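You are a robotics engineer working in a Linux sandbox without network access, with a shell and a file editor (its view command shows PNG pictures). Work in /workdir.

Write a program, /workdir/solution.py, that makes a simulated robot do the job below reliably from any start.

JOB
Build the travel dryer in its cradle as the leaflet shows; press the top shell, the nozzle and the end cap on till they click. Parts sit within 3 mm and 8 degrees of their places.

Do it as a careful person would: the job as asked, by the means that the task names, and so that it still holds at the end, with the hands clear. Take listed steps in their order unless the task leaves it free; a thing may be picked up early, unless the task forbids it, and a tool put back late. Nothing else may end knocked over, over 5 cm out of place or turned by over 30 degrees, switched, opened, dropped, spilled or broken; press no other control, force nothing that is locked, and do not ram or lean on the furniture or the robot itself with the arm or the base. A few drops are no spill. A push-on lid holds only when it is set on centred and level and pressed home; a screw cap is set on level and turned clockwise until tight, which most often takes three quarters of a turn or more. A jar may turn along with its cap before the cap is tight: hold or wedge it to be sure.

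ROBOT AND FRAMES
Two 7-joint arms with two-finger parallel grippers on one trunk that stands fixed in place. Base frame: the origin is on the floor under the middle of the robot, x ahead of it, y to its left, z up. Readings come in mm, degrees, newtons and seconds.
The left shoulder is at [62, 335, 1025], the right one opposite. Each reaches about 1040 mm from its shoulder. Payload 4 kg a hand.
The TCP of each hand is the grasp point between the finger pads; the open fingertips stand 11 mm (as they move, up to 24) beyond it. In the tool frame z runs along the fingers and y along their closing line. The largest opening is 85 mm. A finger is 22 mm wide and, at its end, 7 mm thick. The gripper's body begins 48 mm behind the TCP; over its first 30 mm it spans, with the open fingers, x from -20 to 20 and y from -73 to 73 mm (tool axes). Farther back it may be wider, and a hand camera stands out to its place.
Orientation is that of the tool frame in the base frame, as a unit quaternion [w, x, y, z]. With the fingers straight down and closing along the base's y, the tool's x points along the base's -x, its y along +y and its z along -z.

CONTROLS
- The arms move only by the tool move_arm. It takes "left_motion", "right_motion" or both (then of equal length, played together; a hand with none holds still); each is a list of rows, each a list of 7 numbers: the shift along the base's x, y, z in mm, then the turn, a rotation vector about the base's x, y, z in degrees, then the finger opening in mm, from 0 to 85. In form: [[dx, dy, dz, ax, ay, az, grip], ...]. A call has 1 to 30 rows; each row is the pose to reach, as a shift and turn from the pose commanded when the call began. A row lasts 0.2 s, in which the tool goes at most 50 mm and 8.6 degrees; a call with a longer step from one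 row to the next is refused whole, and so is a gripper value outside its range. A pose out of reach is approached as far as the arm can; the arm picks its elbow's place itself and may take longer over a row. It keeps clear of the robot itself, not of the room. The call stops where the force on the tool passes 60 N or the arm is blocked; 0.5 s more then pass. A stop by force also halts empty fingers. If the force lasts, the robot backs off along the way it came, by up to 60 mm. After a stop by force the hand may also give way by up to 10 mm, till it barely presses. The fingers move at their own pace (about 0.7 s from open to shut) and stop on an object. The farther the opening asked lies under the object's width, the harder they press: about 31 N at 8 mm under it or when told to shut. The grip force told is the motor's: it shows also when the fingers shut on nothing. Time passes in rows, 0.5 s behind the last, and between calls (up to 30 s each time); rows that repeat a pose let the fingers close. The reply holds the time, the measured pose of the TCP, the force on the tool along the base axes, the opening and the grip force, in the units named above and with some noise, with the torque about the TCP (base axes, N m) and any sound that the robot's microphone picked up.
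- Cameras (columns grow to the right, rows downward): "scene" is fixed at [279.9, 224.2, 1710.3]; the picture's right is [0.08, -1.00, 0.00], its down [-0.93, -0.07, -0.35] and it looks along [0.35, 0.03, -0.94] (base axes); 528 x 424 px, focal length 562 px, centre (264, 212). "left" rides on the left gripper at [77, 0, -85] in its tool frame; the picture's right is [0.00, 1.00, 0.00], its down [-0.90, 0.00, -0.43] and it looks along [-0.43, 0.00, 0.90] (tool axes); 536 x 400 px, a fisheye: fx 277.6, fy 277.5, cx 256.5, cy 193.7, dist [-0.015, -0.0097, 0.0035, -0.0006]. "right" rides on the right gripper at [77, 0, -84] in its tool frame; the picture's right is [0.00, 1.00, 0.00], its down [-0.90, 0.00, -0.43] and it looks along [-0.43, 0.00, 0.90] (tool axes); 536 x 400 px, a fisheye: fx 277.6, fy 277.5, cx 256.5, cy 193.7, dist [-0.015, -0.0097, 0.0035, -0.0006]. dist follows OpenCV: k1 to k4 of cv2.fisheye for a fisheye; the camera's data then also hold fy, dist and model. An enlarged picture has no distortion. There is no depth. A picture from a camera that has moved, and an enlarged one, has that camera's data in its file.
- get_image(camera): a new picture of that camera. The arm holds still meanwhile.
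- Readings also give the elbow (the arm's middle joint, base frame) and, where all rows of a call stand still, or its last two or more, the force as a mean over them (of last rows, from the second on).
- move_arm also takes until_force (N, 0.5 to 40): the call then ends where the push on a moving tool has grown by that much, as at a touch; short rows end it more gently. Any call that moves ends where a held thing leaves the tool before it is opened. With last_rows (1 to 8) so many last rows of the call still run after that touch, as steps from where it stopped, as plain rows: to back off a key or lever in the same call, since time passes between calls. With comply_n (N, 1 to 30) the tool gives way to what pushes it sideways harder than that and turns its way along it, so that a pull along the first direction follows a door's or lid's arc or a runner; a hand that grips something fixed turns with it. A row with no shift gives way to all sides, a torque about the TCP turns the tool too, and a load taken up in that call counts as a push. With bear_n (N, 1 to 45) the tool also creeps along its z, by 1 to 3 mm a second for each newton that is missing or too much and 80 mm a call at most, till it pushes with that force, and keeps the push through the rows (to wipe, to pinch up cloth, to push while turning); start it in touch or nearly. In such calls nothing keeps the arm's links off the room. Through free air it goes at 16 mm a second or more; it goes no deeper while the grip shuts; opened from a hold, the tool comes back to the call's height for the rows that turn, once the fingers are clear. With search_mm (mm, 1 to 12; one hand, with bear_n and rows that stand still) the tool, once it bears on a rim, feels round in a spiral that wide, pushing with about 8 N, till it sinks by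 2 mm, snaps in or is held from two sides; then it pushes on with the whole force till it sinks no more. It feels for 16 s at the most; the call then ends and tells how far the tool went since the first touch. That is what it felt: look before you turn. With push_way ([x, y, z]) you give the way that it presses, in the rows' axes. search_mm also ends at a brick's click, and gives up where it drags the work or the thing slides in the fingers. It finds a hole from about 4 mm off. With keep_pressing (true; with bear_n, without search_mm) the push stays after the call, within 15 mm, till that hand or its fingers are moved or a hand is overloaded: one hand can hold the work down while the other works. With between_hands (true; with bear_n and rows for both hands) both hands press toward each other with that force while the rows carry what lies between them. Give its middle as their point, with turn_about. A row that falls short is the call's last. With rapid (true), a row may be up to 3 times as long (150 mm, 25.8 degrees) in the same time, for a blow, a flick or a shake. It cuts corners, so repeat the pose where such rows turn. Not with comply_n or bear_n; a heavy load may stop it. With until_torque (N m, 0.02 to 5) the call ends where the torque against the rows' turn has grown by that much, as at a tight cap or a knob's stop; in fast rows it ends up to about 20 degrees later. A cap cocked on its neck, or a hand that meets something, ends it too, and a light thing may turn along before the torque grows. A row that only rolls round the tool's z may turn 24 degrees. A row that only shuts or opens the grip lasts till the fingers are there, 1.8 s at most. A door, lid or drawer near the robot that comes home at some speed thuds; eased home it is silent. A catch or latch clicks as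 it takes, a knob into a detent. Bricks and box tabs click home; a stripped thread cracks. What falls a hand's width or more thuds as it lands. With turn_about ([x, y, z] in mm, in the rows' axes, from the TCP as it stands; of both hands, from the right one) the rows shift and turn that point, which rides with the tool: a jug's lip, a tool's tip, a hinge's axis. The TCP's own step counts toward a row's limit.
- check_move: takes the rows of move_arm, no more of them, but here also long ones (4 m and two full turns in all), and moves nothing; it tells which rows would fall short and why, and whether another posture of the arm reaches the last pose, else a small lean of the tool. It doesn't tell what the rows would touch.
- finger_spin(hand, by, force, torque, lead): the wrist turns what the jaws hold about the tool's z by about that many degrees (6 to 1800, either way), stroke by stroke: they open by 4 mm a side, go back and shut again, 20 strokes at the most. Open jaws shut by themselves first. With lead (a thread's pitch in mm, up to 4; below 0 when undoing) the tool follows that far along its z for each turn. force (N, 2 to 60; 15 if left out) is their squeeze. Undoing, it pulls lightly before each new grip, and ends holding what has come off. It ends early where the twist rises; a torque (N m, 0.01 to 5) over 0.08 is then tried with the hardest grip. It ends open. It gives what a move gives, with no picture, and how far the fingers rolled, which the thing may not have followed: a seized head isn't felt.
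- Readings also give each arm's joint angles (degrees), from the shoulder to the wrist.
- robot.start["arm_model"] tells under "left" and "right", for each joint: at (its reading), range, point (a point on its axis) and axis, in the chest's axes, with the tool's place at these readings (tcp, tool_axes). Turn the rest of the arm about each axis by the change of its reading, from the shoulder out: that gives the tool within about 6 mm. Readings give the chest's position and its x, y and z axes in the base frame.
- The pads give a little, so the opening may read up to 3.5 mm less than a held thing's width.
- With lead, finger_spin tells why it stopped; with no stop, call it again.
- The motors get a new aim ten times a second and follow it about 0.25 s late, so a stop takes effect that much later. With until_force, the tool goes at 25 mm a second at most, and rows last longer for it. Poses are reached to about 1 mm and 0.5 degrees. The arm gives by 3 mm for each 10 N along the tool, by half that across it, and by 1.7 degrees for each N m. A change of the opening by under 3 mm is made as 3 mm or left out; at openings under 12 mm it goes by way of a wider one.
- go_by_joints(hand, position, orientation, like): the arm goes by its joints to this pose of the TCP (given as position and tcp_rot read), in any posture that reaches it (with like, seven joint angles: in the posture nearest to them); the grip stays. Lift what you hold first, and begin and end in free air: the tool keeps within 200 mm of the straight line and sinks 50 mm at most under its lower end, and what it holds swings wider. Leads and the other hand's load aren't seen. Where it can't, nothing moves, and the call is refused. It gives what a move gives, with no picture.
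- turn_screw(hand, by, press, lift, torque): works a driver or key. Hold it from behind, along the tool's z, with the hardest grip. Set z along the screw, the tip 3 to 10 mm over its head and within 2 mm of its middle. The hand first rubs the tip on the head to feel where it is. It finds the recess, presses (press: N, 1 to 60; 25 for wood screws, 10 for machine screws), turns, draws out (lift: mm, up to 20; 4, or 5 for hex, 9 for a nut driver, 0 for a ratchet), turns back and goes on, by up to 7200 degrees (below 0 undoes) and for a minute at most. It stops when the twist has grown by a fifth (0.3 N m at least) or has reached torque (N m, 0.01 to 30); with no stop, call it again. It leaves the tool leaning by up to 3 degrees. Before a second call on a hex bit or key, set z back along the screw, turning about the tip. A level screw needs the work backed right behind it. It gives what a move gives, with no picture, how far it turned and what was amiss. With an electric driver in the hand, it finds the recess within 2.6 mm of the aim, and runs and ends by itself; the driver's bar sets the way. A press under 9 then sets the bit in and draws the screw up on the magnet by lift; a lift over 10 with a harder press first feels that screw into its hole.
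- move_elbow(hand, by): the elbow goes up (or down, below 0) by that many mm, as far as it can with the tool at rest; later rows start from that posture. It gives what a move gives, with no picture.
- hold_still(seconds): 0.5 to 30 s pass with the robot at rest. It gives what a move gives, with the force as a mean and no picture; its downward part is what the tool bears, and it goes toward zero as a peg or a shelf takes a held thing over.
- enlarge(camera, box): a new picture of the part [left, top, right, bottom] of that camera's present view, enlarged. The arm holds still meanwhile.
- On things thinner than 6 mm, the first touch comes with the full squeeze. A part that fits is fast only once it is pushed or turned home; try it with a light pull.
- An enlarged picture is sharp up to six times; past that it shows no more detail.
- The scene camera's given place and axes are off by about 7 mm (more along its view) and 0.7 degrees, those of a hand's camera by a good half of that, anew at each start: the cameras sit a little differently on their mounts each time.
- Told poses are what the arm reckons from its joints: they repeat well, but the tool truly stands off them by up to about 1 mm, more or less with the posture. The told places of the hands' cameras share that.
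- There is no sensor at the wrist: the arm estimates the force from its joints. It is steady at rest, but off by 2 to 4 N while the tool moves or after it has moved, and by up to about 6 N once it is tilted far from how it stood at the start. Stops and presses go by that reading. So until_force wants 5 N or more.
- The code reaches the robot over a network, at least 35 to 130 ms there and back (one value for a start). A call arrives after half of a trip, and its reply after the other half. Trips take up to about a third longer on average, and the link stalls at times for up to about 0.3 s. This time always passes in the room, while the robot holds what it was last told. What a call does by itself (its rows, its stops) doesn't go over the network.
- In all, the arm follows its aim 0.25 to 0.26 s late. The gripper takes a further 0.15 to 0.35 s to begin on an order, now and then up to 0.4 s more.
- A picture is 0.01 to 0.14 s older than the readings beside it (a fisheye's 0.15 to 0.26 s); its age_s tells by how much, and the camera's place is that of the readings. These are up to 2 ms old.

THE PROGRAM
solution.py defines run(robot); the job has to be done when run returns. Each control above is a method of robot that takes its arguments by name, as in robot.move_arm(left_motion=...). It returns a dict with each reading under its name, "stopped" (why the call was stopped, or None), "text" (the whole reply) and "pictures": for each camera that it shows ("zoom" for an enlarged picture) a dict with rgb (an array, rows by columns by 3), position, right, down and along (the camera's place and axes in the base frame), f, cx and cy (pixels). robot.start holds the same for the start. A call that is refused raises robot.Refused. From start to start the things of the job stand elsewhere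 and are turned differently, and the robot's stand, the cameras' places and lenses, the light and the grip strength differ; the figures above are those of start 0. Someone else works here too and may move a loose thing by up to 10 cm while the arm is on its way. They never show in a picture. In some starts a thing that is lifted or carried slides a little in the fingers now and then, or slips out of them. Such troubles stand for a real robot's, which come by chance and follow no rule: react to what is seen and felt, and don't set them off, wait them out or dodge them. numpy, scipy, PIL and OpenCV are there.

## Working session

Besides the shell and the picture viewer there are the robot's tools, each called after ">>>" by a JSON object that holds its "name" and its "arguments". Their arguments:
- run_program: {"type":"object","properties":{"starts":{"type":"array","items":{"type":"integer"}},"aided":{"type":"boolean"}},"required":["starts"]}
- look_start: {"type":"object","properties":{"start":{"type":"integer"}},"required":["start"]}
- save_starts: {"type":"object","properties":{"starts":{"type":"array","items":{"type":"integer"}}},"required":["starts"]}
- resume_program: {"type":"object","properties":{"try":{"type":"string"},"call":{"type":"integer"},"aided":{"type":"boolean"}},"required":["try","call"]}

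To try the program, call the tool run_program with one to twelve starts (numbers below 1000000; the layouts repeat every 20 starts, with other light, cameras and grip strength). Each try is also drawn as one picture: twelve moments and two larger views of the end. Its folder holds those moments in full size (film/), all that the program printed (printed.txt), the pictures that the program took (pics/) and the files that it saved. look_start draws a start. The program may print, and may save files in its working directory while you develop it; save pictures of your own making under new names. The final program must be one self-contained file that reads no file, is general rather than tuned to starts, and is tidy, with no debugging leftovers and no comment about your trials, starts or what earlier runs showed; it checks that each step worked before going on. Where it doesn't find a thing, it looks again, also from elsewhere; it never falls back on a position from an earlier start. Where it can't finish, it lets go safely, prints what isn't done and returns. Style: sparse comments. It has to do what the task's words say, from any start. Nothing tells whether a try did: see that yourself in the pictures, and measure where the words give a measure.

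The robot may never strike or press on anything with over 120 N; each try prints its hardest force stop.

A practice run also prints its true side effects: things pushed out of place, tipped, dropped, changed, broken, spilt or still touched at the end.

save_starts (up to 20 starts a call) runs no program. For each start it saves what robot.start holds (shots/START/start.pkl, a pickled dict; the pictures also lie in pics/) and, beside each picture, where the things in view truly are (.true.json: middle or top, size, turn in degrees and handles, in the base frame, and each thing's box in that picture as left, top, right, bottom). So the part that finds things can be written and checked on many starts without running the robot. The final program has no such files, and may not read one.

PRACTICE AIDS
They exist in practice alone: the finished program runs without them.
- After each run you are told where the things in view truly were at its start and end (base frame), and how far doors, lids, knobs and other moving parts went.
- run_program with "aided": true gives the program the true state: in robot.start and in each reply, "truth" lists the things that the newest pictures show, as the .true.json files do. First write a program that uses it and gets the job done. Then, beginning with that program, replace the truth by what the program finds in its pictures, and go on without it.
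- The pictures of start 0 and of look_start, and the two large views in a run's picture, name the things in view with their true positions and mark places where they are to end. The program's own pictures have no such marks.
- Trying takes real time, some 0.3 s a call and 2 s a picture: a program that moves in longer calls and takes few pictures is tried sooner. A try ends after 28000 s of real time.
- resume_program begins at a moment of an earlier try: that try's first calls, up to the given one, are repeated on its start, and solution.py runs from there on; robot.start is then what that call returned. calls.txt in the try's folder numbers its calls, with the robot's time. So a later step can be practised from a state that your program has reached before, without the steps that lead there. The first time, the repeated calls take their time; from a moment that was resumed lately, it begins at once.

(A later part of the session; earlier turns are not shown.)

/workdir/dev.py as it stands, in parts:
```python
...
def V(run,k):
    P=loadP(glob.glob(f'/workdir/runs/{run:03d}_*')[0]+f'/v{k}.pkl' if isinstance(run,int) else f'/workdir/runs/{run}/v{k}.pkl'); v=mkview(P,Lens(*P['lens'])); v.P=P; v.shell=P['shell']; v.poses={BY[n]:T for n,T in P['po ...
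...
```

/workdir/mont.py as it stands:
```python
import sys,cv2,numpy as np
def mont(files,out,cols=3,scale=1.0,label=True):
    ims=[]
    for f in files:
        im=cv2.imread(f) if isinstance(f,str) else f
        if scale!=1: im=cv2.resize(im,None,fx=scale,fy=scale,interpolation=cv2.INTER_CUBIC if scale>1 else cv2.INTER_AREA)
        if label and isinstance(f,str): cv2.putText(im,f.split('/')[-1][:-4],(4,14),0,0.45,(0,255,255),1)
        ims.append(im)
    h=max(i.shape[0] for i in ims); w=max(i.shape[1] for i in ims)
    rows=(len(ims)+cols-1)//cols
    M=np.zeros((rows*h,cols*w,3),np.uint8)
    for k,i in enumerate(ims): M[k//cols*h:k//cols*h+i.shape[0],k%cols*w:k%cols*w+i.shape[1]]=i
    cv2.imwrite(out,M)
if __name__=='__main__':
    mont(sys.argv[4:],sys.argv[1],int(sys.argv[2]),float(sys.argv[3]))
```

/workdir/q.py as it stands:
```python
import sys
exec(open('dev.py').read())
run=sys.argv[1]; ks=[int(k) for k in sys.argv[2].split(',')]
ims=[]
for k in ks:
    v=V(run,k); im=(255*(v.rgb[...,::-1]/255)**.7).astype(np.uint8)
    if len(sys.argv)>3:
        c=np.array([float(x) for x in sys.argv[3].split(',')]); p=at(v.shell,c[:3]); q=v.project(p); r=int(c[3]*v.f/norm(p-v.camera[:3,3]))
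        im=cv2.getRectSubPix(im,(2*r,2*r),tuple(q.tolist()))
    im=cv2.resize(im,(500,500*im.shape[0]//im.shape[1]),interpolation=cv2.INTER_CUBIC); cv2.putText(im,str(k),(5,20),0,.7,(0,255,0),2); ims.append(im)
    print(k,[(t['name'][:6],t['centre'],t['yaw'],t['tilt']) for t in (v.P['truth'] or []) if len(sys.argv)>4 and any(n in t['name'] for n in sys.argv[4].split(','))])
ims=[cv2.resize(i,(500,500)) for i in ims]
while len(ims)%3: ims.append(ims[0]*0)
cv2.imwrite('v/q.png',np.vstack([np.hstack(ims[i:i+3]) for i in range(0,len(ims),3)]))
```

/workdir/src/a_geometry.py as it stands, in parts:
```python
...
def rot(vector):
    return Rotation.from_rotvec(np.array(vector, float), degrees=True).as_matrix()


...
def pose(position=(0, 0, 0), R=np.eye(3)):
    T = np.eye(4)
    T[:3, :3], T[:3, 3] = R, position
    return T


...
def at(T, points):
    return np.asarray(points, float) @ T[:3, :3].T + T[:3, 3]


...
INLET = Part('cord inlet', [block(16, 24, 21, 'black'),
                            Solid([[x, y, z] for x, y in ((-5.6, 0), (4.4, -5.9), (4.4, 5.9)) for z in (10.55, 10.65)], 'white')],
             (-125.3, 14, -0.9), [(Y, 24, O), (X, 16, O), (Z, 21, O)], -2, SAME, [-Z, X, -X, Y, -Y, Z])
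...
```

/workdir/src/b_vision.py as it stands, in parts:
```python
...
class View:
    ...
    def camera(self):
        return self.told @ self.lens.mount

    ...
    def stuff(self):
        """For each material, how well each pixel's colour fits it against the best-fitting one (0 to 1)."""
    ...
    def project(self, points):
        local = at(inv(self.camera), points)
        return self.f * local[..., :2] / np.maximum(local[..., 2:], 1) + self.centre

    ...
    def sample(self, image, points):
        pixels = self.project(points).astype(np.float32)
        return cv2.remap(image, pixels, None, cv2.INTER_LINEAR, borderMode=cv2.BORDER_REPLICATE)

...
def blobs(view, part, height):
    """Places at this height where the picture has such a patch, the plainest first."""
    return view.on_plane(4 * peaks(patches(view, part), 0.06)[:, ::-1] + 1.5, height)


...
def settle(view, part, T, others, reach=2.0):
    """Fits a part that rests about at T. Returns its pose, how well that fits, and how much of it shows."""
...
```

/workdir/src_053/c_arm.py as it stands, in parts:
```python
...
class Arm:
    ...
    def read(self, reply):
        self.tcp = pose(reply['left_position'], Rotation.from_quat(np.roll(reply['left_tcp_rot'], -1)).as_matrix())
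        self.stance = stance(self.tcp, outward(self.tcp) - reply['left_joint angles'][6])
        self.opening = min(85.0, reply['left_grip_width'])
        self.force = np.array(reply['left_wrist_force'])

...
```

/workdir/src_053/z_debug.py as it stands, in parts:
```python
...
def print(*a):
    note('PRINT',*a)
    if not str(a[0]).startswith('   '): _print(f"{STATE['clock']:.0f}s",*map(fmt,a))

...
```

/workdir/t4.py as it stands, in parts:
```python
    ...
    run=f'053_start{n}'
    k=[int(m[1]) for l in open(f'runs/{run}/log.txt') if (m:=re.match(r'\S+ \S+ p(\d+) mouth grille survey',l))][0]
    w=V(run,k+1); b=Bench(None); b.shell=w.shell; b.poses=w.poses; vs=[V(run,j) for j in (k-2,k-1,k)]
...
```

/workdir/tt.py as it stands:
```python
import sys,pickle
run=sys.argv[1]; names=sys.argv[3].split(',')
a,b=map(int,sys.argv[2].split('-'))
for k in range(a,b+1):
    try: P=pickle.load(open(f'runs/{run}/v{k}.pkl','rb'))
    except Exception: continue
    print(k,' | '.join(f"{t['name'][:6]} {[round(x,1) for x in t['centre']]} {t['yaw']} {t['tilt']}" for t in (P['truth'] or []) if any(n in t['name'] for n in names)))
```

View /workdir/v/q.png

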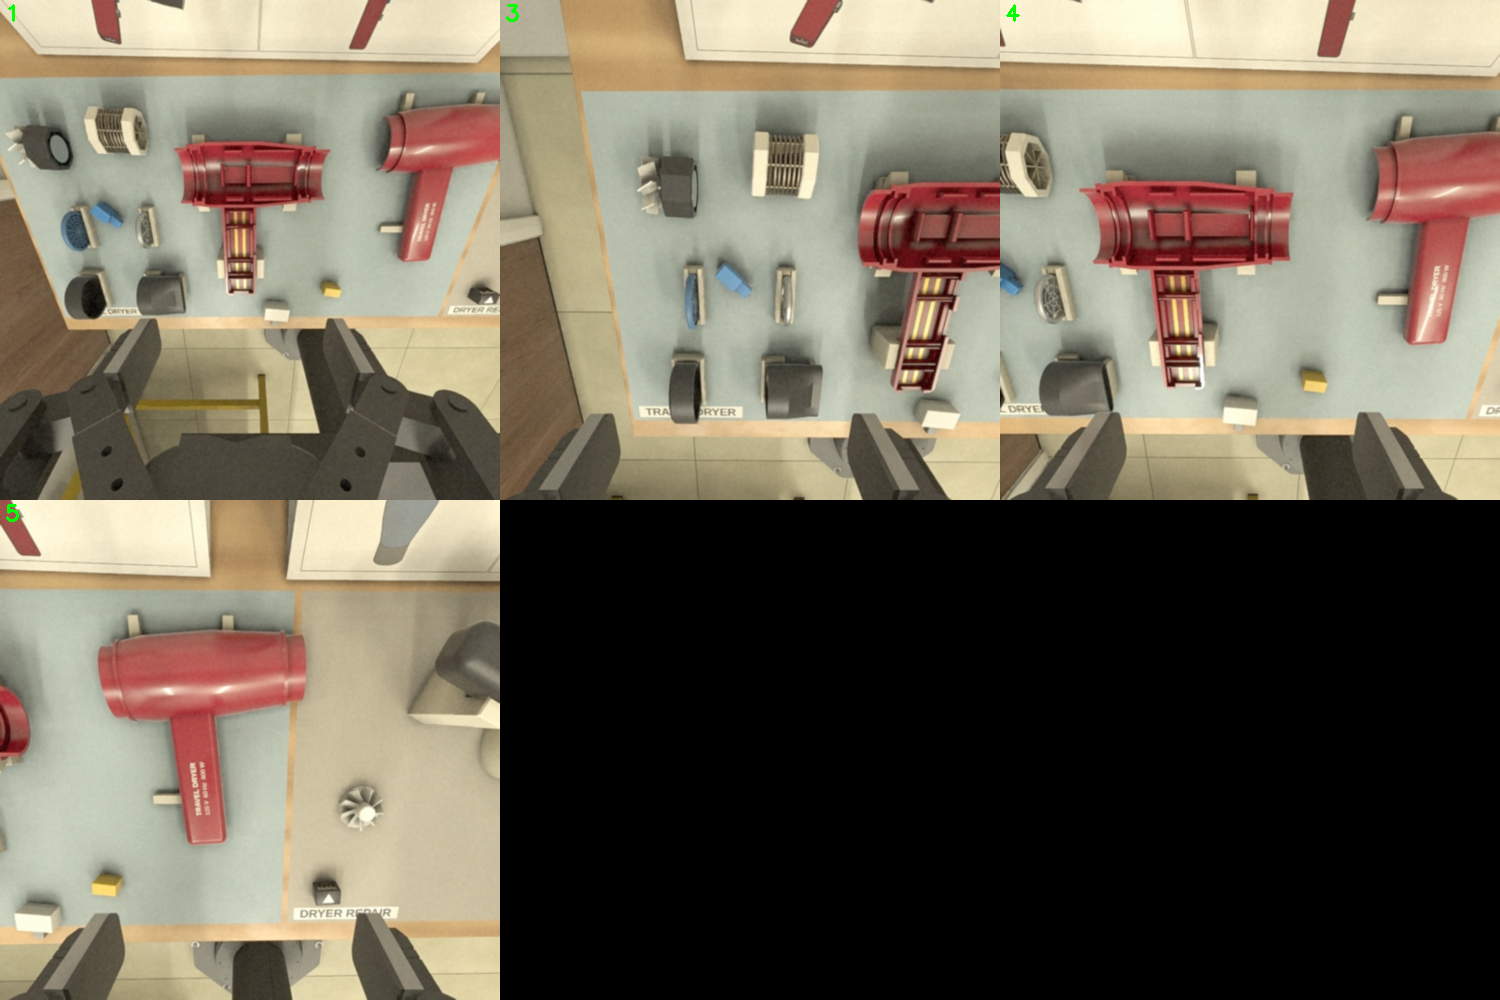

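```bash
cd /workdir && grep survey runs/054_start50/log.txt | head -24 | cut -c1-120; cat > t6.py <<'EOF'
exec(open('dev.py').read())
v=V('054_start50',5); print(v.lens.mat, v.rgb.shape)
T=pose([584,-27,750.5],rot(Z*183))
print(v.sample(v.colours,at(T,INLET.shape[0].spots)[None])[0].mean(0), v.sample(v.colours,at(T,INLET.shape[1].spots)[None])[0].mean(0), v.sample(v.colours,np.array([[[620,-60,740.]]]))[0])
print(blobs(v,INLET,750.5)[:10]); print(settle(v,INLET,T,[])[1:])
q=v.project(T[:3,3]); r=70
ims=[v.rgb[...,::-1]]+[np.dstack([255*v.stuff[n]]*3) for n in('black','white','mat','red','cream')]
ims=[cv2.resize(i.astype(np.uint8),(500,500)) for i in ims]
cv2.imwrite('v/q.png',np.vstack([np.hstack(ims[i:i+3]) for i in range(0,len(ims),3)]))
EOF
python3 t6.py
```

```text
21s c12 p5 capacitor survey 0.82 T[597.6 184.4 750.5][0.00 0.00 -7.3]
21s c12 p5 nozzle survey 0.81 T[598.2 423.1 765.9][0.59 0.91 0.06]
21s c12 p5 end cap survey 0.80 T[597.5 510.3 768.5][0.50 -0.04 -1.7]
21s c12 p5 intake screen survey 0.75 T[684.4 499.4 763.5][-1.2 0.02 -1.2]
21s c12 p5 cold shot button survey 0.70 T[702.9 468.3 750.5][-0.00 0.00 -43.4]
21s c12 p5 fan motor survey 0.70 T[770.9 503.4 760.0][-0.00 -0.00 -3.6]
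21s c12 p5 heater survey 0.67 T[784.8 427.6 760.0][-0.00 0.00 -2.8]
21s c12 p5 mouth grille survey 0.59 T[683.0 419.3 761.0][0.39 0.02 2.0]
21s c12 p5 switch block survey 0.57 T[562.1 258.0 750.5][-0.00 0.00 -97.2]
21s c12 p5 top shell survey 0.43 T[777.0 82.7 749.0][2.5 4.8 -175.7]
264s c198 p37 capacitor survey 0.84 T[596.9 185.6 750.5][0.00 0.00 -8.0]
264s c198 p37 top shell survey 0.79 T[776.8 82.5 748.8][-0.37 -1.1 4.1]
264s c198 p37 nozzle survey 0.79 T[596.9 424.2 766.0][0.57 -2.6 -0.33]
264s c198 p37 end cap survey 0.72 T[596.5 509.8 768.5][0.74 0.01 -1.7]
264s c198 p37 cord inlet survey 0.50 T[661.9 321.5 748.0][62.2 -73.5 62.2]
[148.33 155.7  134.69] (536, 536, 3)
[-0.52  0.11 -0.06] [0.41 0.06 0.05] [[ 0.23  0.14 -0.08]]
[[ 460.13  279.64  750.5 ]
 [ 448.89 -158.53  750.5 ]
 [ 536.15  -74.63  750.5 ]
 [ 781.12 -111.19  750.5 ]
 [ 770.6  -134.54  750.5 ]
 [ 806.21 -128.54  750.5 ]
 [ 576.86  250.23  750.5 ]
 [ 558.8   187.8   750.5 ]
 [ 492.65  -84.24  750.5 ]
 [ 450.44  -98.3   750.5 ]]
(np.float64(0.2943930588615582), np.float64(1.0))
```

View /workdir/v/q.png

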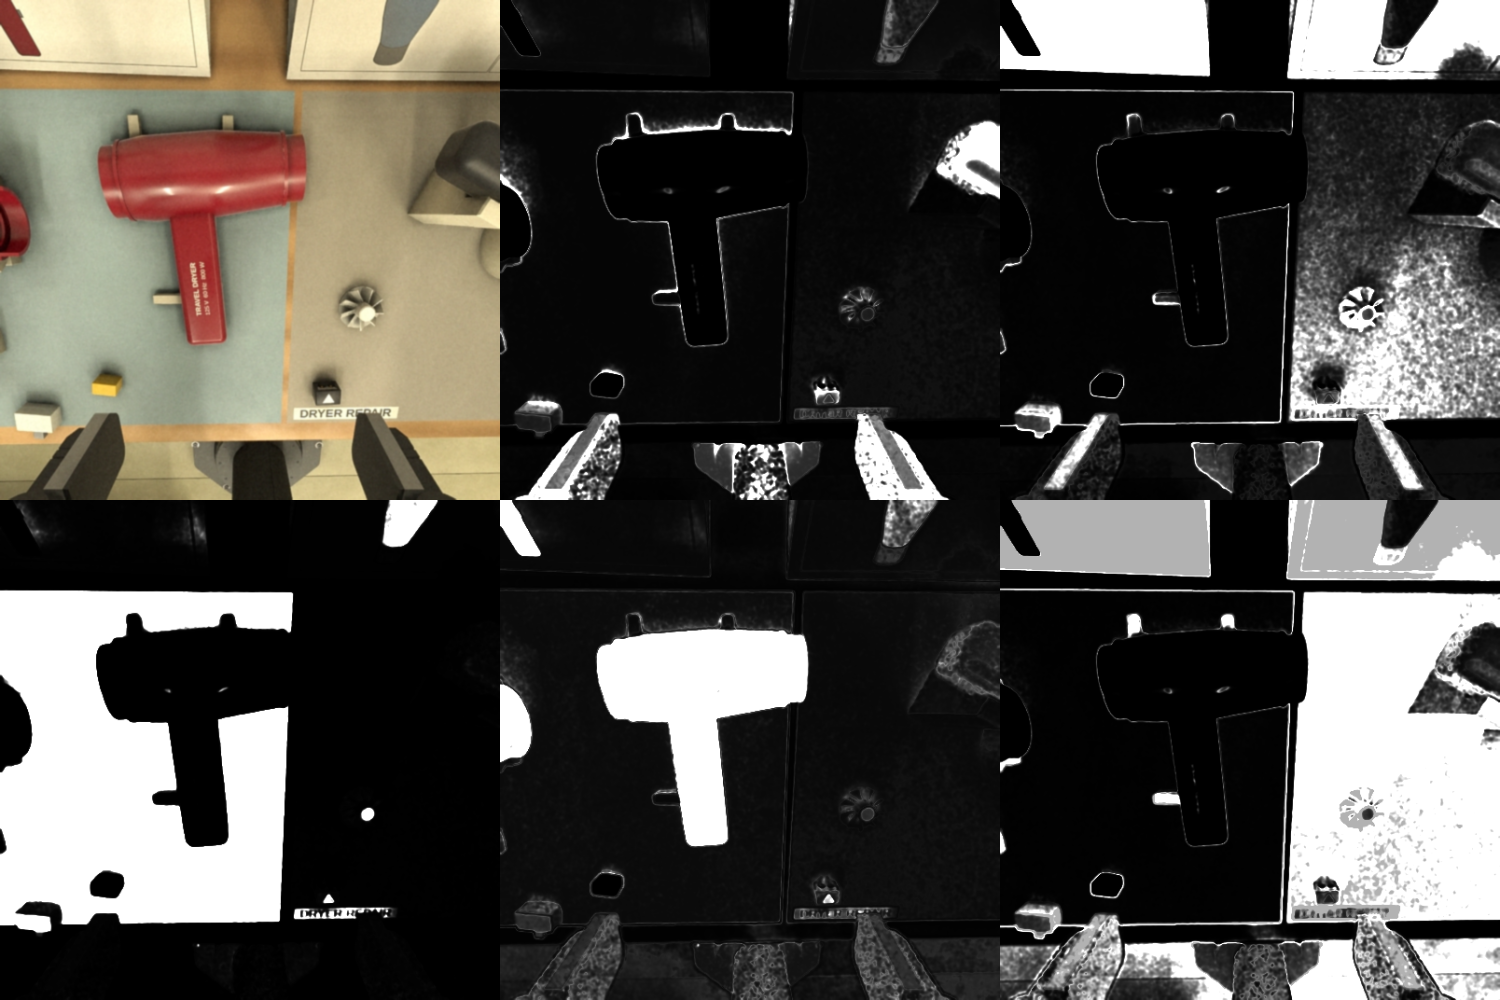

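```bash
cd /workdir && F='refit|push|pull| in hand|grip '; grep -vE "$F" runs/054_start51/log.txt | grep -A32 -m1 "fan motor take" | cut -c1-200; grep -A45 "DROP end cap" runs/054_start51/log.txt | cut -c1-180
```

```text
140s c95 p18 fan motor take [757.0 509.0 776.5 -73.2 -7.2 -2.2 0.00] put [722.3 473.5 776.5 -60.0 -6.5 -3.7 0.00] 40 False
145s c99 p19 fan motor glance [0.74 0.73 0.73] T[757.3 506.4 760.0][0.00 0.00 17.1]
145s c100 p19 PRINT    check: left hand would fall short: row 4, 5, 6, 7, 8 (row 4: joint 7 at its end (1 is at the shoulder); short by 2.0 mm and 84.0 degrees; another posture of the arm reaches the 
145s c101 p19 fan motor take [756.6 508.5 776.5 -72.9 -7.2 -2.2 0.00] put [722.3 473.5 776.5 -60.0 -6.5 -3.7 0.00] 40 False
158s c111 p19 fan motor take [723.4 471.6 783.7 -60.0 0.00 -0.00 0.00] put [743.2 309.6 809.0 -90.1 0.00 -0.00 0.00] 40 True
161s c115 p20 fan motor glance [0.57 0.52 0.46] T[723.0 471.4 760.0][0.00 -0.00 24.1]
161s c116 p20 fan motor take [723.0 471.4 783.7 -65.9 0.00 -0.00 0.00] put [743.2 309.6 809.0 -90.1 0.00 -0.00 0.00] 40 True
172s c124 p22 fan motor slid -1.0 0.50
177s c128 p22 short [1.0 [0 0]] [0.02 0.25 0.50] [-1.1 1.1 2.6]
180s c131 p23 fan motor sits 0.47 [-0.43 6.2 0.59] [-1.3 0.15 -0.16] TRUE [743, 322, 785] -90 76
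187s c136 p25 fan motor examine [743.2 309.9 785.3] [0.50 0.46 0.45 0.44] T[740.6 318.5 783.3][-39.1 130.6 -67.6] TRUE [743, 322, 785] -90 76
207s c138 p26 fan motor leads [0.39 0.35 0.00 0.00] [[627.0 409.4] [633.8 408.5] [591.3 55.5] [583.3 60.0]] TRUE [743, 322, 785] -90 76
214s c144 p29 fan motor changes [[0.99 [747.8 318.5 778.0]] [0.92 [755.9 319.1 782.0]] [0.88 [733.2 316.5 782.0]] [0.65 [741.2 221.7 778.0]]]
222s c148 p31 fan motor examine [747.8 318.5 778.0] [0.52 0.46 0.45 0.42] T[743.1 310.9 791.8][-91.7 83.1 -68.0] TRUE [743, 322, 785] -90 76
222s c148 p31 PRINT fan motor: it does not sit in its place; trying again
253s c154 p33 fan motor examine [743.1 310.9 791.8] [0.47 0.47 0.45 0.45] T[742.2 313.0 788.0][-31.2 149.1 -48.6] TRUE [743, 322, 785] -90 76
274s c156 p34 fan motor leads [0.36 0.31 0.00 0.00] [[635.4 406.9] [781.5 285.2] [592.4 56.1] [584.9 59.9]] TRUE [743, 322, 785] -90 76
281s c162 p37 fan motor changes [[0.99 [748.5 318.9 778.0]] [0.92 [756.3 318.8 782.0]] [0.87 [733.8 314.6 780.0]] [0.66 [740.9 221.7 778.0]]]
289s c166 p39 fan motor examine [748.5 318.9 778.0] [0.47 0.43 0.43 0.43] T[740.6 317.6 784.4][-39.2 134.1 -69.7] TRUE [743, 322, 785] -90 76
289s c167 p39 fan motor drag [740.6 317.6 822.1 90.0 0.00 -0.00 0.00] [-30.6 25.7 0.00]
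333s c175 p41 fan motor examine [709.9 343.3 784.4] [0.47 0.40 0.40 0.38] T[742.5 312.4 792.1][-47.0 109.5 -96.9] TRUE [743, 322, 785] -15 75
353s c177 p42 fan motor leads [0.30] [[594.4 181.0]] TRUE [743, 322, 785] -15 75
360s c183 p45 fan motor changes [[0.99 [742.3 319.1 778.0]] [0.92 [755.6 318.9 782.0]] [0.88 [734.3 315.2 780.0]] [0.62 [740.5 222.1 778.0]]]
367s c187 p47 fan motor examine [742.3 319.1 778.0] [0.54 0.46 0.46 0.44] T[743.0 314.1 786.4][-8.1 133.8 -19.3] TRUE [743, 322, 785] -15 75
367s c188 p47 fan motor take [743.0 314.7 808.3 -89.9 -1.5 -0.08 0.00] put [738.4 406.2 781.2 -90.0 15.0 -0.00 0.00] 40 False
382s c190 p48 fan motor glance [0.44] T[743.1 313.9 786.4][-8.6 133.7 -19.1]
382s c191 p48 fan motor take [743.0 314.4 808.3 -89.5 -1.5 -0.09 0.00] put [738.4 406.2 781.2 -90.0 15.0 -0.00 0.00] 40 False
399s c203 p48 fan motor take [738.4 411.9 783.7 -90.0 0.00 -0.00 0.00] put [743.2 309.9 809.0 -90.1 0.00 -0.00 0.00] 40 True
402s c207 p49 fan motor glance [0.64 0.60 0.54] T[738.2 410.4 760.0][0.00 0.00 -0.69]
402s c208 p49 fan motor take [738.2 410.4 783.7 -90.7 0.00 0.00 -0.00] put [743.2 309.9 809.0 -90.1 0.00 -0.00 0.00] 40 True
415s c218 p51 fan motor slid 0.52 0.90
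419s c222 p51 short [0.91 [0 0]] [0.20 -0.09 0.41] [-0.50 2.2 1.9]
422s c225 p52 fan motor sits 0.56 [-0.02 0.07 -0.08] [1.3 0.30 -0.01] TRUE [743, 318, 786] 0 90
724s c455 p87 DROP end cap 0.14 capaci [641, 307, 785] -90 0 | end ca [604, 545, 758] 91 165
724s c455 p87 PRINT end cap: it slipped from the fingers; trying again
730s c459 p88 end cap leads [0.52 0.48 0.46 0.39] [[601.0 545.2] [686.4 339.9] [609.0 545.8] [609.1 543.9]] TRUE [604, 545, 758] 91 165
738s c463 p90 end cap examine [601.0 545.2 754.1] [0.66 0.63 0.60 0.55] T[604.1 545.8 758.8][71.2 25.9 18.7] TRUE [604, 545, 758] 91 165
738s c464 p90 end cap take [604.1 538.7 772.9 -90.3 35.4 0.15 -0.00] put [595.1 522.5 779.4 -89.9 -37.5 -0.04 0.00] 57 False
761s c472 p90 end cap grip 57.6 [-0.57 0.95 -0.02]
770s c479 p90 PRINT    check: left hand would fall short: row 4, 5, 6, 7, 8, 9 (row 4: joint 6, 7 at its end (1 is at the shoulder); short by 3.0 mm and 90.0 degrees; another postu
770s c480 p90 PRINT    check: left hand would fall short: row 4, 5, 6, 7, 8, 9 (row 4: joint 6, 7 at its end (1 is at the shoulder); short by 3.0 mm and 90.0 degrees; another postu
770s c481 p90 PRINT    check: left hand would fall short: row 4, 5, 6, 7, 8, 9 (row 4: joint 6, 7 at its end (1 is at the shoulder); short by 4.0 mm and 89.0 degrees; another postu
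770s c482 p90 PRINT    check: left hand would fall short: row 8, 9 (row 8: joint 4 at its end (1 is at the shoulder); short by 49.0 mm and 162.0 degrees; another posture of the arm
770s c483 p90 end cap take [595.1 514.1 782.2 -89.9 -0.00 0.00 0.00] put [595.1 514.1 782.2 -89.9 -0.00 0.00 0.00] 57 False
774s c487 p91 end cap glance [0.86 0.80 0.56] T[597.7 512.8 768.5][0.70 30.0 -0.86]
774s c488 p91 end cap take [597.8 515.8 782.2 89.0 0.00 -0.00 0.00] put [743.4 369.2 799.0 89.9 0.00 -0.00 0.00] 57 True
784s c493 p92 end cap glance [0.88 0.83 0.51] T[597.3 513.3 768.2][-1.1 0.00 -1.0]
784s c494 p92 end cap take [597.4 516.3 782.2 89.0 0.00 -0.00 0.00] put [743.4 369.2 799.0 89.9 0.00 -0.00 0.00] 57 True
792s c499 p92 end cap grip 56.8 [-0.89 0.46 -0.06]
792s c500 p93 end cap in hand 0.88 [-0.91 0.02 0.00]
795s c503 p94 end cap slid -0.48 0.81
800s c506 p94 end cap enter 0 0 13.2 [0.60 10.9 -1.5]
804s c510 p94 end cap enter 0 1.3 13.4 [-0.70 7.9 0.30]
808s c514 p94 end cap enter 0 -1.3 13.3 [0.00 8.2 1.8]
814s c519 p94 end cap enter 1.3 0 13.3 [-1.7 9.5 1.5]
819s c523 p94 end cap enter -1.3 0 13.3 [-0.40 8.2 -0.30]
824s c527 p94 end cap enter 1.2 1.8 13.3 [-3.4 8.1 2.5]
828s c531 p94 end cap enter -1.2 1.8 13.2 [0.40 8.8 -0.10]
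833s c535 p94 end cap enter 1.2 -1.8 13.4 [1.6 8.9 0.10]
838s c539 p94 end cap enter -1.2 -1.8 13.1 [-0.60 10.5 -0.70]
840s c541 p94 PRINT end cap: it does not click onto the barrel; trying again
851s c550 p94 end cap take [597.4 516.3 782.2 89.0 0.00 -0.00 0.00] put [743.4 369.2 799.0 89.9 0.00 -0.00 0.00] 57 True
852s c552 p95 end cap glance [0.80 0.79 0.41] T[597.2 513.5 768.1][-1.0 0.01 -0.74]
852s c553 p95 end cap take [597.2 516.5 782.2 89.3 0.00 -0.00 0.00] put [743.4 369.2 799.0 89.9 0.00 -0.00 0.00] 57 True
860s c558 p95 end cap grip 56.8 [0.26 -0.30 0.04]
860s c559 p96 end cap in hand 0.79 [0.62 -0.14 0.00]
863s c562 p97 end cap slid 0.21 0.81
867s c565 p97 end cap enter 0 0 13.3 [-1.0 8.9 -1.0]
872s c569 p97 end cap enter 0 1.3 13.4 [-2.1 9.0 0.60]
876s c573 p97 end cap enter 0 -1.3 13.2 [-2.8 7.6 -0.50]
881s c577 p97 end cap enter 1.3 0 13.2 [1.9 11.0 0.40]
885s c581 p97 end cap enter -1.3 0 13.4 [-0.30 7.9 -1.2]
890s c585 p97 end cap enter 1.2 1.8 13.3 [-2.1 9.2 -0.10]
895s c589 p97 end cap enter -1.2 1.8 13.5 [-1.1 9.9 1.5]
900s c593 p97 end cap enter 1.2 -1.8 13.3 [-2.4 9.7 -1.9]
904s c597 p97 end cap enter -1.2 -1.8 13.5 [-1.0 8.8 1.2]
907s c600 p97 PRINT end cap: it does not click onto the barrel; trying again
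918s c609 p97 end cap take [597.2 516.5 782.2 89.3 0.00 -0.00 0.00] put [743.4 369.2 799.0 89.9 0.00 -0.00 0.00] 57 True
919s c611 p98 end cap glance [0.85 0.81 0.49] T[597.2 513.5 768.2][-0.78 -0.00 0.05]
```

```bash
cd /workdir && python3 tt.py 054_start51 19-23 motor; python3 q.py 054_start51 89,90,92,94,20,22 >/dev/null
```

```text
19 fan mo [754.0, 515.0, 760.0] -95.0 90
20 fan mo [721.0, 476.0, 764.0] 112.0 106
21 fan mo [721.0, 476.0, 764.0] 114.0 106
22 fan mo [744.0, 314.0, 822.0] 90.0 106
23 fan mo [743.0, 322.0, 785.0] -90.0 76
```

View /workdir/v/q.png

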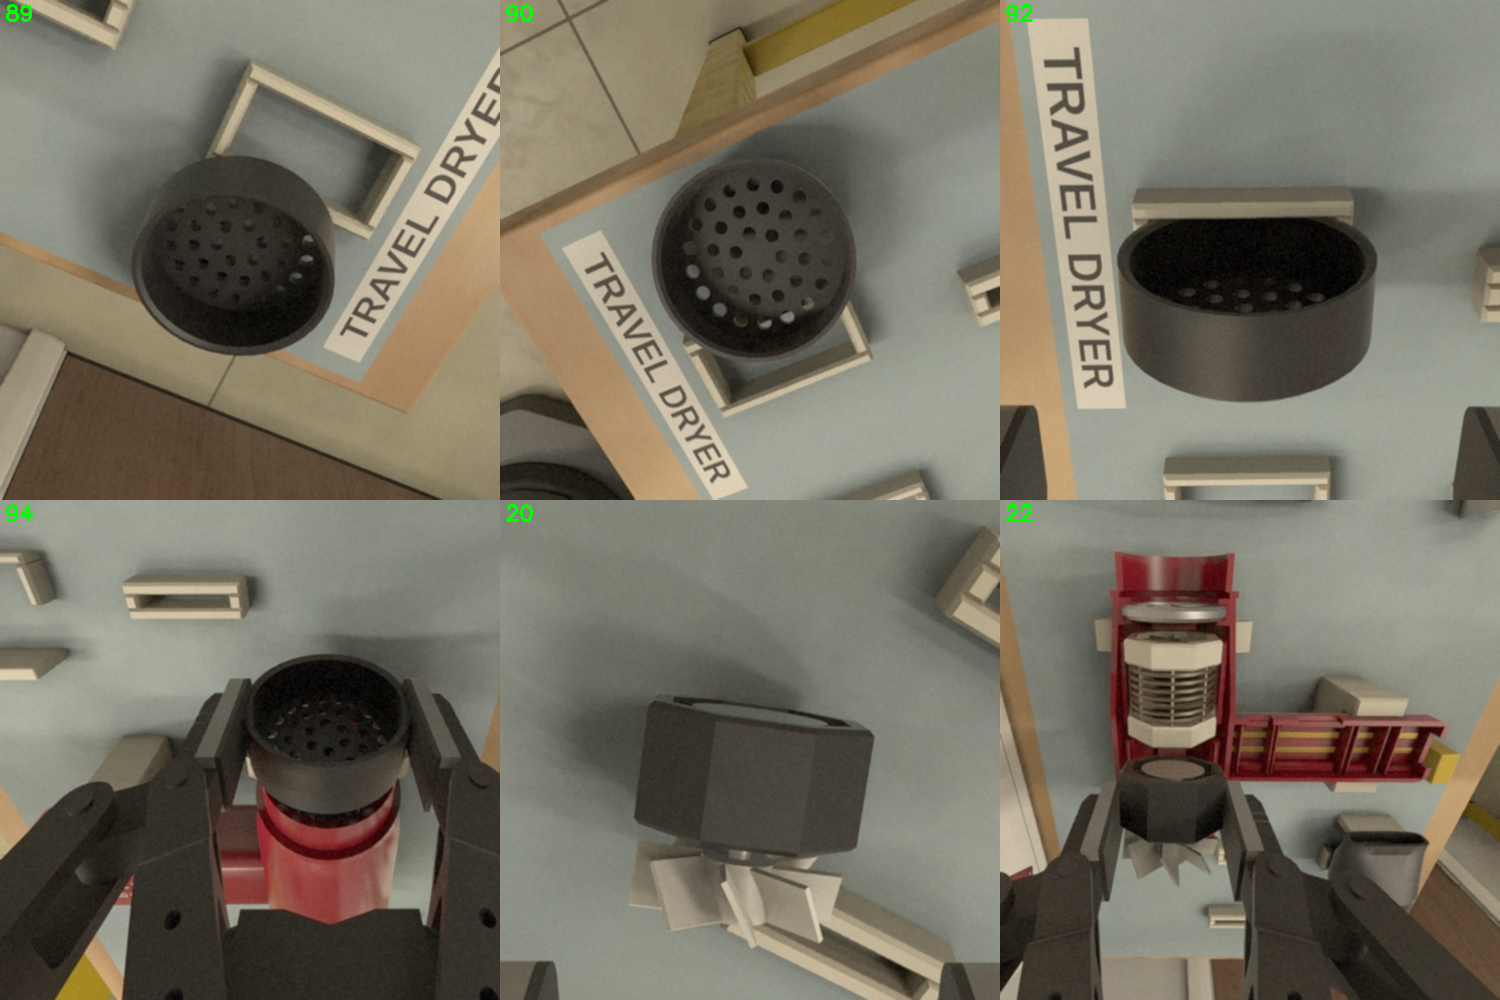

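```bash
cd /workdir && F='refit|push|pull| in hand|survey'; grep -vE "$F" runs/054_start44/log.txt | sed -n 4,60p | cut -c1-200; python3 q.py 054_start44 9,10,11,14,16,19 -60,207,-35,60 >/dev/null
```

```text
57s c16 p6 intake screen glance [0.92 0.82] T[683.6 549.6 763.5][0.11 0.00 0.20]
57s c17 p6 intake screen take [683.6 549.6 794.9 0.20 0.00 -0.00 0.00] put [743.7 397.0 816.7 0.01 0.00 -0.00 0.00] 5 True
65s c22 p6 intake screen grip 4.8 [-0.33 -0.08 0.32]
67s c24 p7   ! stopped in row 3 (left hand): the held thing left the tool; the commanded pose is now the measured one  [683.4 549.6 852.2 0.11] 0.00 
67s c24 p7 PRINT intake screen: it slipped from the fingers; trying again
70s c28 p8 intake screen leads [0.57 0.52 0.47 0.38] [[649.4 581.9] [651.3 579.7] [671.6 580.6] [652.3 575.1]] TRUE [646, 583, 742] -15 0
78s c32 p10 intake screen examine [649.4 581.9 742.5] [0.70 0.50 0.47] T[645.7 582.8 742.5][-90.0 -2.8 2.8] TRUE [646, 583, 742] -15 0
78s c33 p10 intake screen take [645.7 582.8 763.4 18.5 0.00 -0.00 0.00] put [618.7 267.6 763.4 15.0 0.00 0.00 -0.00] 47 False
92s c39 p10 PRINT intake screen: the fingers met something on their way down; trying again
94s c42 p10 intake screen take [645.7 582.8 763.4 18.5 0.00 -0.00 0.00] put [618.7 267.6 763.4 15.0 0.00 0.00 -0.00] 47 False
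98s c44 p11 intake screen glance [0.62] T[647.2 583.1 742.5][-90.0 -3.4 3.4]
98s c45 p11 intake screen take [647.2 583.1 763.4 19.4 0.00 -0.00 0.00] put [618.7 267.6 763.4 15.0 0.00 0.00 -0.00] 47 False
106s c48 p11 PRINT intake screen: the fingers met something on their way down; trying again
108s c51 p11 intake screen take [647.2 583.1 763.4 -10.6 0.00 -0.00 0.00] put [618.7 267.6 763.4 -15.0 0.00 0.00 -0.00] 47 False
114s c54 p12 intake screen glance [0.72] T[647.4 582.4 742.5][-90.0 -2.2 2.2]
114s c55 p12 intake screen take [647.4 582.4 763.4 -12.2 0.00 -0.00 0.00] put [618.7 267.6 763.4 -15.0 0.00 0.00 -0.00] 47 False
124s c60 p12 intake screen grip 38.5 [1.1 -1.1 -4.0]
126s c61 p12 PRINT intake screen: it is not between the fingers as it should be; trying again
129s c64 p12 intake screen take [647.4 582.4 763.4 -12.2 0.00 -0.00 0.00] put [618.7 267.6 763.4 -15.0 0.00 0.00 -0.00] 47 False
133s c66 p13 intake screen glance [0.73] T[646.9 579.2 742.5][-90.0 -0.42 0.42]
133s c67 p13 intake screen take [646.9 579.2 763.4 -14.5 0.00 -0.00 0.00] put [618.7 267.6 763.4 -15.0 0.00 0.00 -0.00] 47 False
143s c71 p13 intake screen grip 46.8 [0.01 0.10 -0.36]
144s c72 p13   ! stopped in row 3 (left hand): the held thing left the tool; the commanded pose is now the measured one  [647.1 579.1 810.7 -14.6] 37.5 
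144s c72 p13 PRINT intake screen: it slipped from the fingers; trying again
148s c76 p14 intake screen leads [0.60 0.52 0.50 0.41] [[646.9 579.7] [644.2 577.9] [646.9 569.6] [662.5 581.5]] TRUE [646, 579, 742] -16 0
155s c80 p16 intake screen examine [646.9 579.7 742.5] [0.71 0.71 0.49 0.48] T[646.4 578.7 739.9][-90.9 -0.45 1.0] TRUE [646, 579, 742] -16 0
155s c81 p16 intake screen take [646.6 579.1 763.1 61.0 -0.91 0.37 0.00] put [618.7 267.6 765.6 60.0 0.00 0.00 -0.00] 47 False
165s c85 p16 PRINT intake screen: the fingers met something on their way down; trying again
168s c88 p16 intake screen take [646.6 579.1 763.1 61.0 -0.91 0.37 0.00] put [618.7 267.6 765.6 60.0 0.00 0.00 -0.00] 47 False
170s c90 p17 intake screen glance [0.74] T[646.3 578.3 739.9][-90.9 -2.4 3.0]
170s c91 p17 intake screen take [646.5 578.6 763.1 63.4 -0.93 0.33 0.00] put [618.7 267.6 765.6 60.0 0.00 0.00 -0.00] 47 False
177s c95 p17 PRINT intake screen: the fingers met something on their way down; trying again
190s c101 p19 intake screen examine [646.3 578.3 739.9] [0.87 0.50 0.46] T[646.7 579.6 742.5][-90.0 -2.3 2.3] TRUE [646, 579, 742] -16 0
190s c102 p19 intake screen drag [646.7 579.6 768.7 -0.00 0.00 -0.00 0.00] [30.6 -25.7 0.00]
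216s c113 p21 intake screen examine [677.4 553.9 742.5] [0.68 0.49] T[653.0 581.5 742.5][-90.0 1.3 -1.3] TRUE [653, 581, 742] -22 0
216s c114 p21 intake screen take [660.0 581.3 763.4 -1.7 -0.00 -0.00 0.00] put [729.7 526.1 763.4 30.0 0.00 0.00 -0.00] 47 False
225s c117 p22 intake screen glance [0.63] T[654.4 580.6 742.5][-90.0 -0.97 0.97]
225s c118 p22 intake screen take [661.4 580.7 763.4 1.2 -0.00 -0.00 0.00] put [729.7 526.1 763.4 30.0 0.00 0.00 -0.00] 47 False
233s c122 p22 PRINT intake screen: the fingers met something on their way down; trying again
236s c125 p22 intake screen take [661.4 580.7 763.4 1.2 -0.00 -0.00 0.00] put [729.7 526.1 763.4 30.0 0.00 0.00 -0.00] 47 False
239s c127 p23 intake screen glance [0.75] T[653.8 581.1 742.5][-90.0 0.24 -0.24]
239s c128 p23 intake screen take [660.6 582.9 763.4 14.7 0.00 -0.00 0.00] put [728.6 517.7 763.4 -45.0 0.00 -0.00 0.00] 47 False
247s c131 p23 PRINT intake screen: the fingers met something on their way down; trying again
258s c137 p25 intake screen examine [653.8 581.1 742.5] [0.91 0.89 0.46 0.45] T[653.0 581.0 740.3][-90.8 1.1 -3.7] TRUE [653, 581, 742] -22 0
258s c138 p25 intake screen take [658.2 577.5 763.6 -33.1 -0.85 -1.7 0.00] put [730.6 522.6 765.6 0.00 0.00 0.00 -0.00] 47 False
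272s c143 p25 intake screen grip 38.5 [0.17 -0.34 -3.8]
274s c144 p25 PRINT intake screen: it is not between the fingers as it should be; trying again
276s c147 p25 intake screen take [658.2 577.5 763.6 -33.1 -0.85 -1.7 0.00] put [730.6 522.6 765.6 0.00 0.00 0.00 -0.00] 47 False
278s c149 p26 intake screen glance [0.39] T[654.8 581.3 740.3][-90.8 0.39 -3.0]
286s c154 p28 intake screen examine [653.0 581.0 740.3] [0.75 0.46] T[658.2 588.4 742.5][-90.0 -0.05 0.05] TRUE [658, 588, 742] -21 0
286s c155 p28 intake screen take [658.2 588.4 763.4 30.1 0.00 -0.00 0.00] put [723.6 522.6 763.4 60.0 -0.00 0.00 0.00] 47 False
300s c161 p28 PRINT intake screen: the fingers met something on their way down; trying again
303s c164 p28 intake screen take [658.2 588.4 763.4 -14.9 0.00 -0.00 0.00] put [723.6 522.6 763.4 15.0 0.00 0.00 -0.00] 47 False
308s c167 p29 intake screen glance [0.65] T[659.7 586.9 742.5][-90.0 0.50 -0.50]
308s c168 p29 intake screen take [659.7 586.9 763.4 -30.6 0.00 -0.00 0.00] put [723.6 522.6 763.4 0.00 0.00 0.00 -0.00] 47 False
317s c173 p29 intake screen grip 38.5 [1.2 -2.2 -4.0]
319s c174 p29 PRINT intake screen: it is not between the fingers as it should be; trying again
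```

View /workdir/v/q.png

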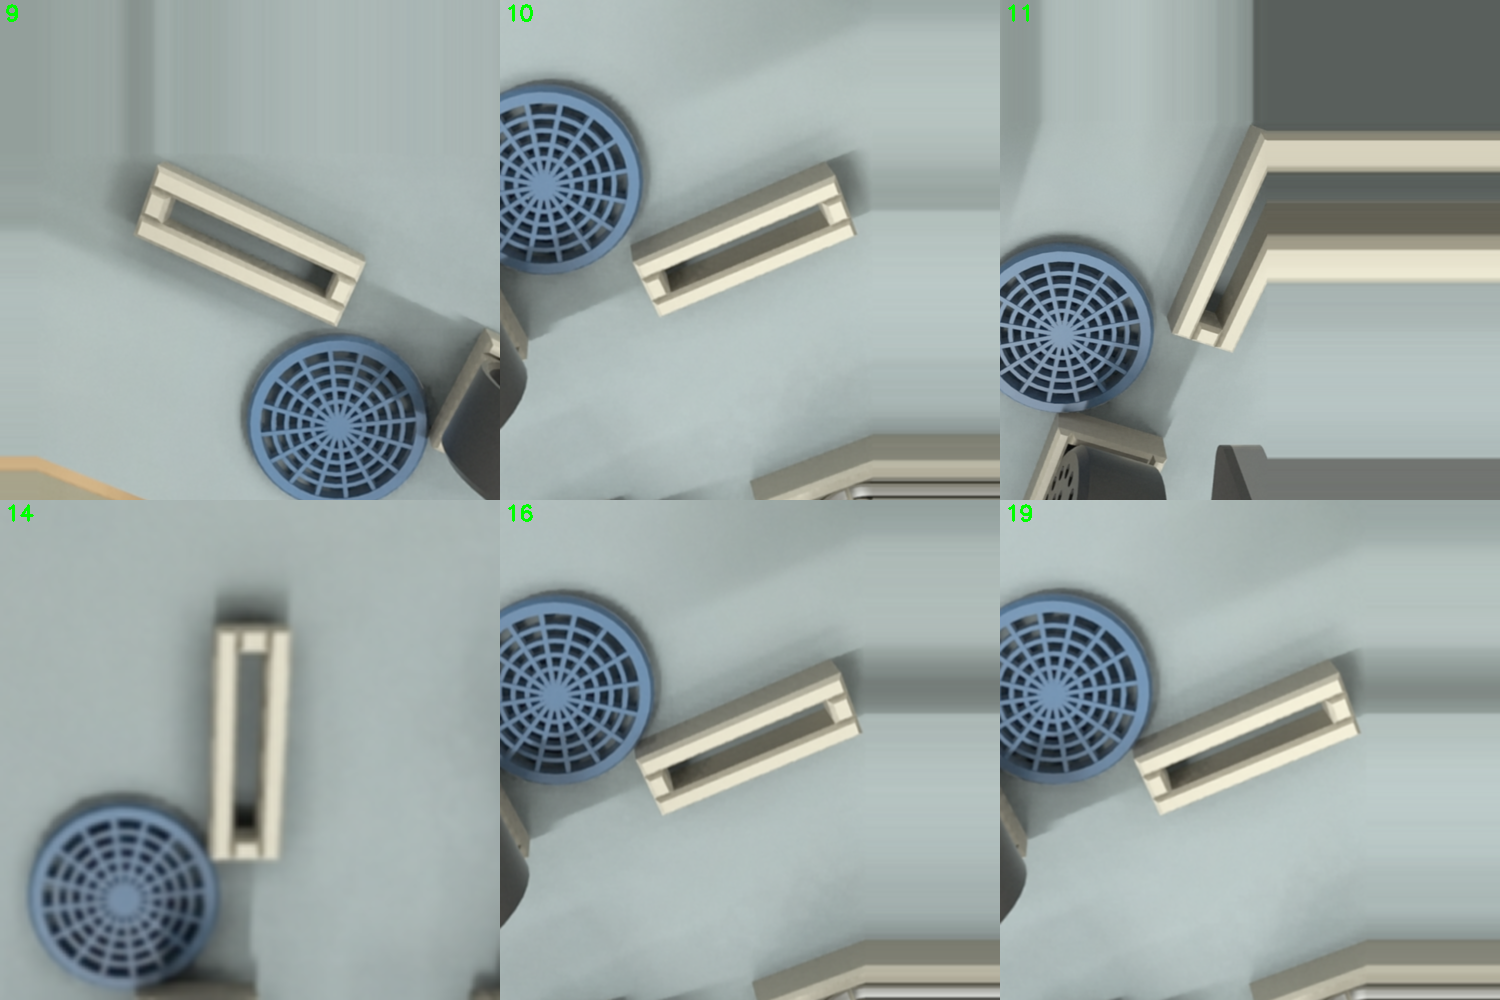

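```bash
cd /workdir && cat > t7.py <<'EOF'
exec(open('dev.py').read())
ims=[]
for run,k,h in ('054_start51',88,748),('054_start71',None,748):
    if k is None:
        import re
        k=[int(m[1]) for l in open(f'runs/{run}/log.txt') if (m:=re.match(r'\S+ \S+ p(\d+) nozzle leads',l))][0]
    v=V(run,k); s=3.5
    g=np.stack(np.meshgrid(np.arange(730,540,-1/s),np.arange(570,360,-1/s),[h],indexing='ij'),-1)[:,:,0]
    im=v.sample(v.rgb,g)[...,::-1].astype(np.uint8).copy()
    for x in range(550,730,10): cv2.line(im,(0,int((730-x)*s)),(12,int((730-x)*s)),(0,0,255)); cv2.putText(im,str(x),(14,int((730-x)*s)+4),0,.35,(0,0,255))
    for y in range(370,570,10): cv2.line(im,(int((570-y)*s),0),(int((570-y)*s),12),(0,0,255)); cv2.putText(im,str(y),(int((570-y)*s)-10,24),0,.35,(0,0,255))
    ims.append(im); print(v.camera[:3,3])
cv2.imwrite('v/q.png',np.hstack(ims))
EOF
python3 t7.py
```

```text
[ 693.84  498.95 1005.72]
[ 811.35  202.61 1009.7 ]
```

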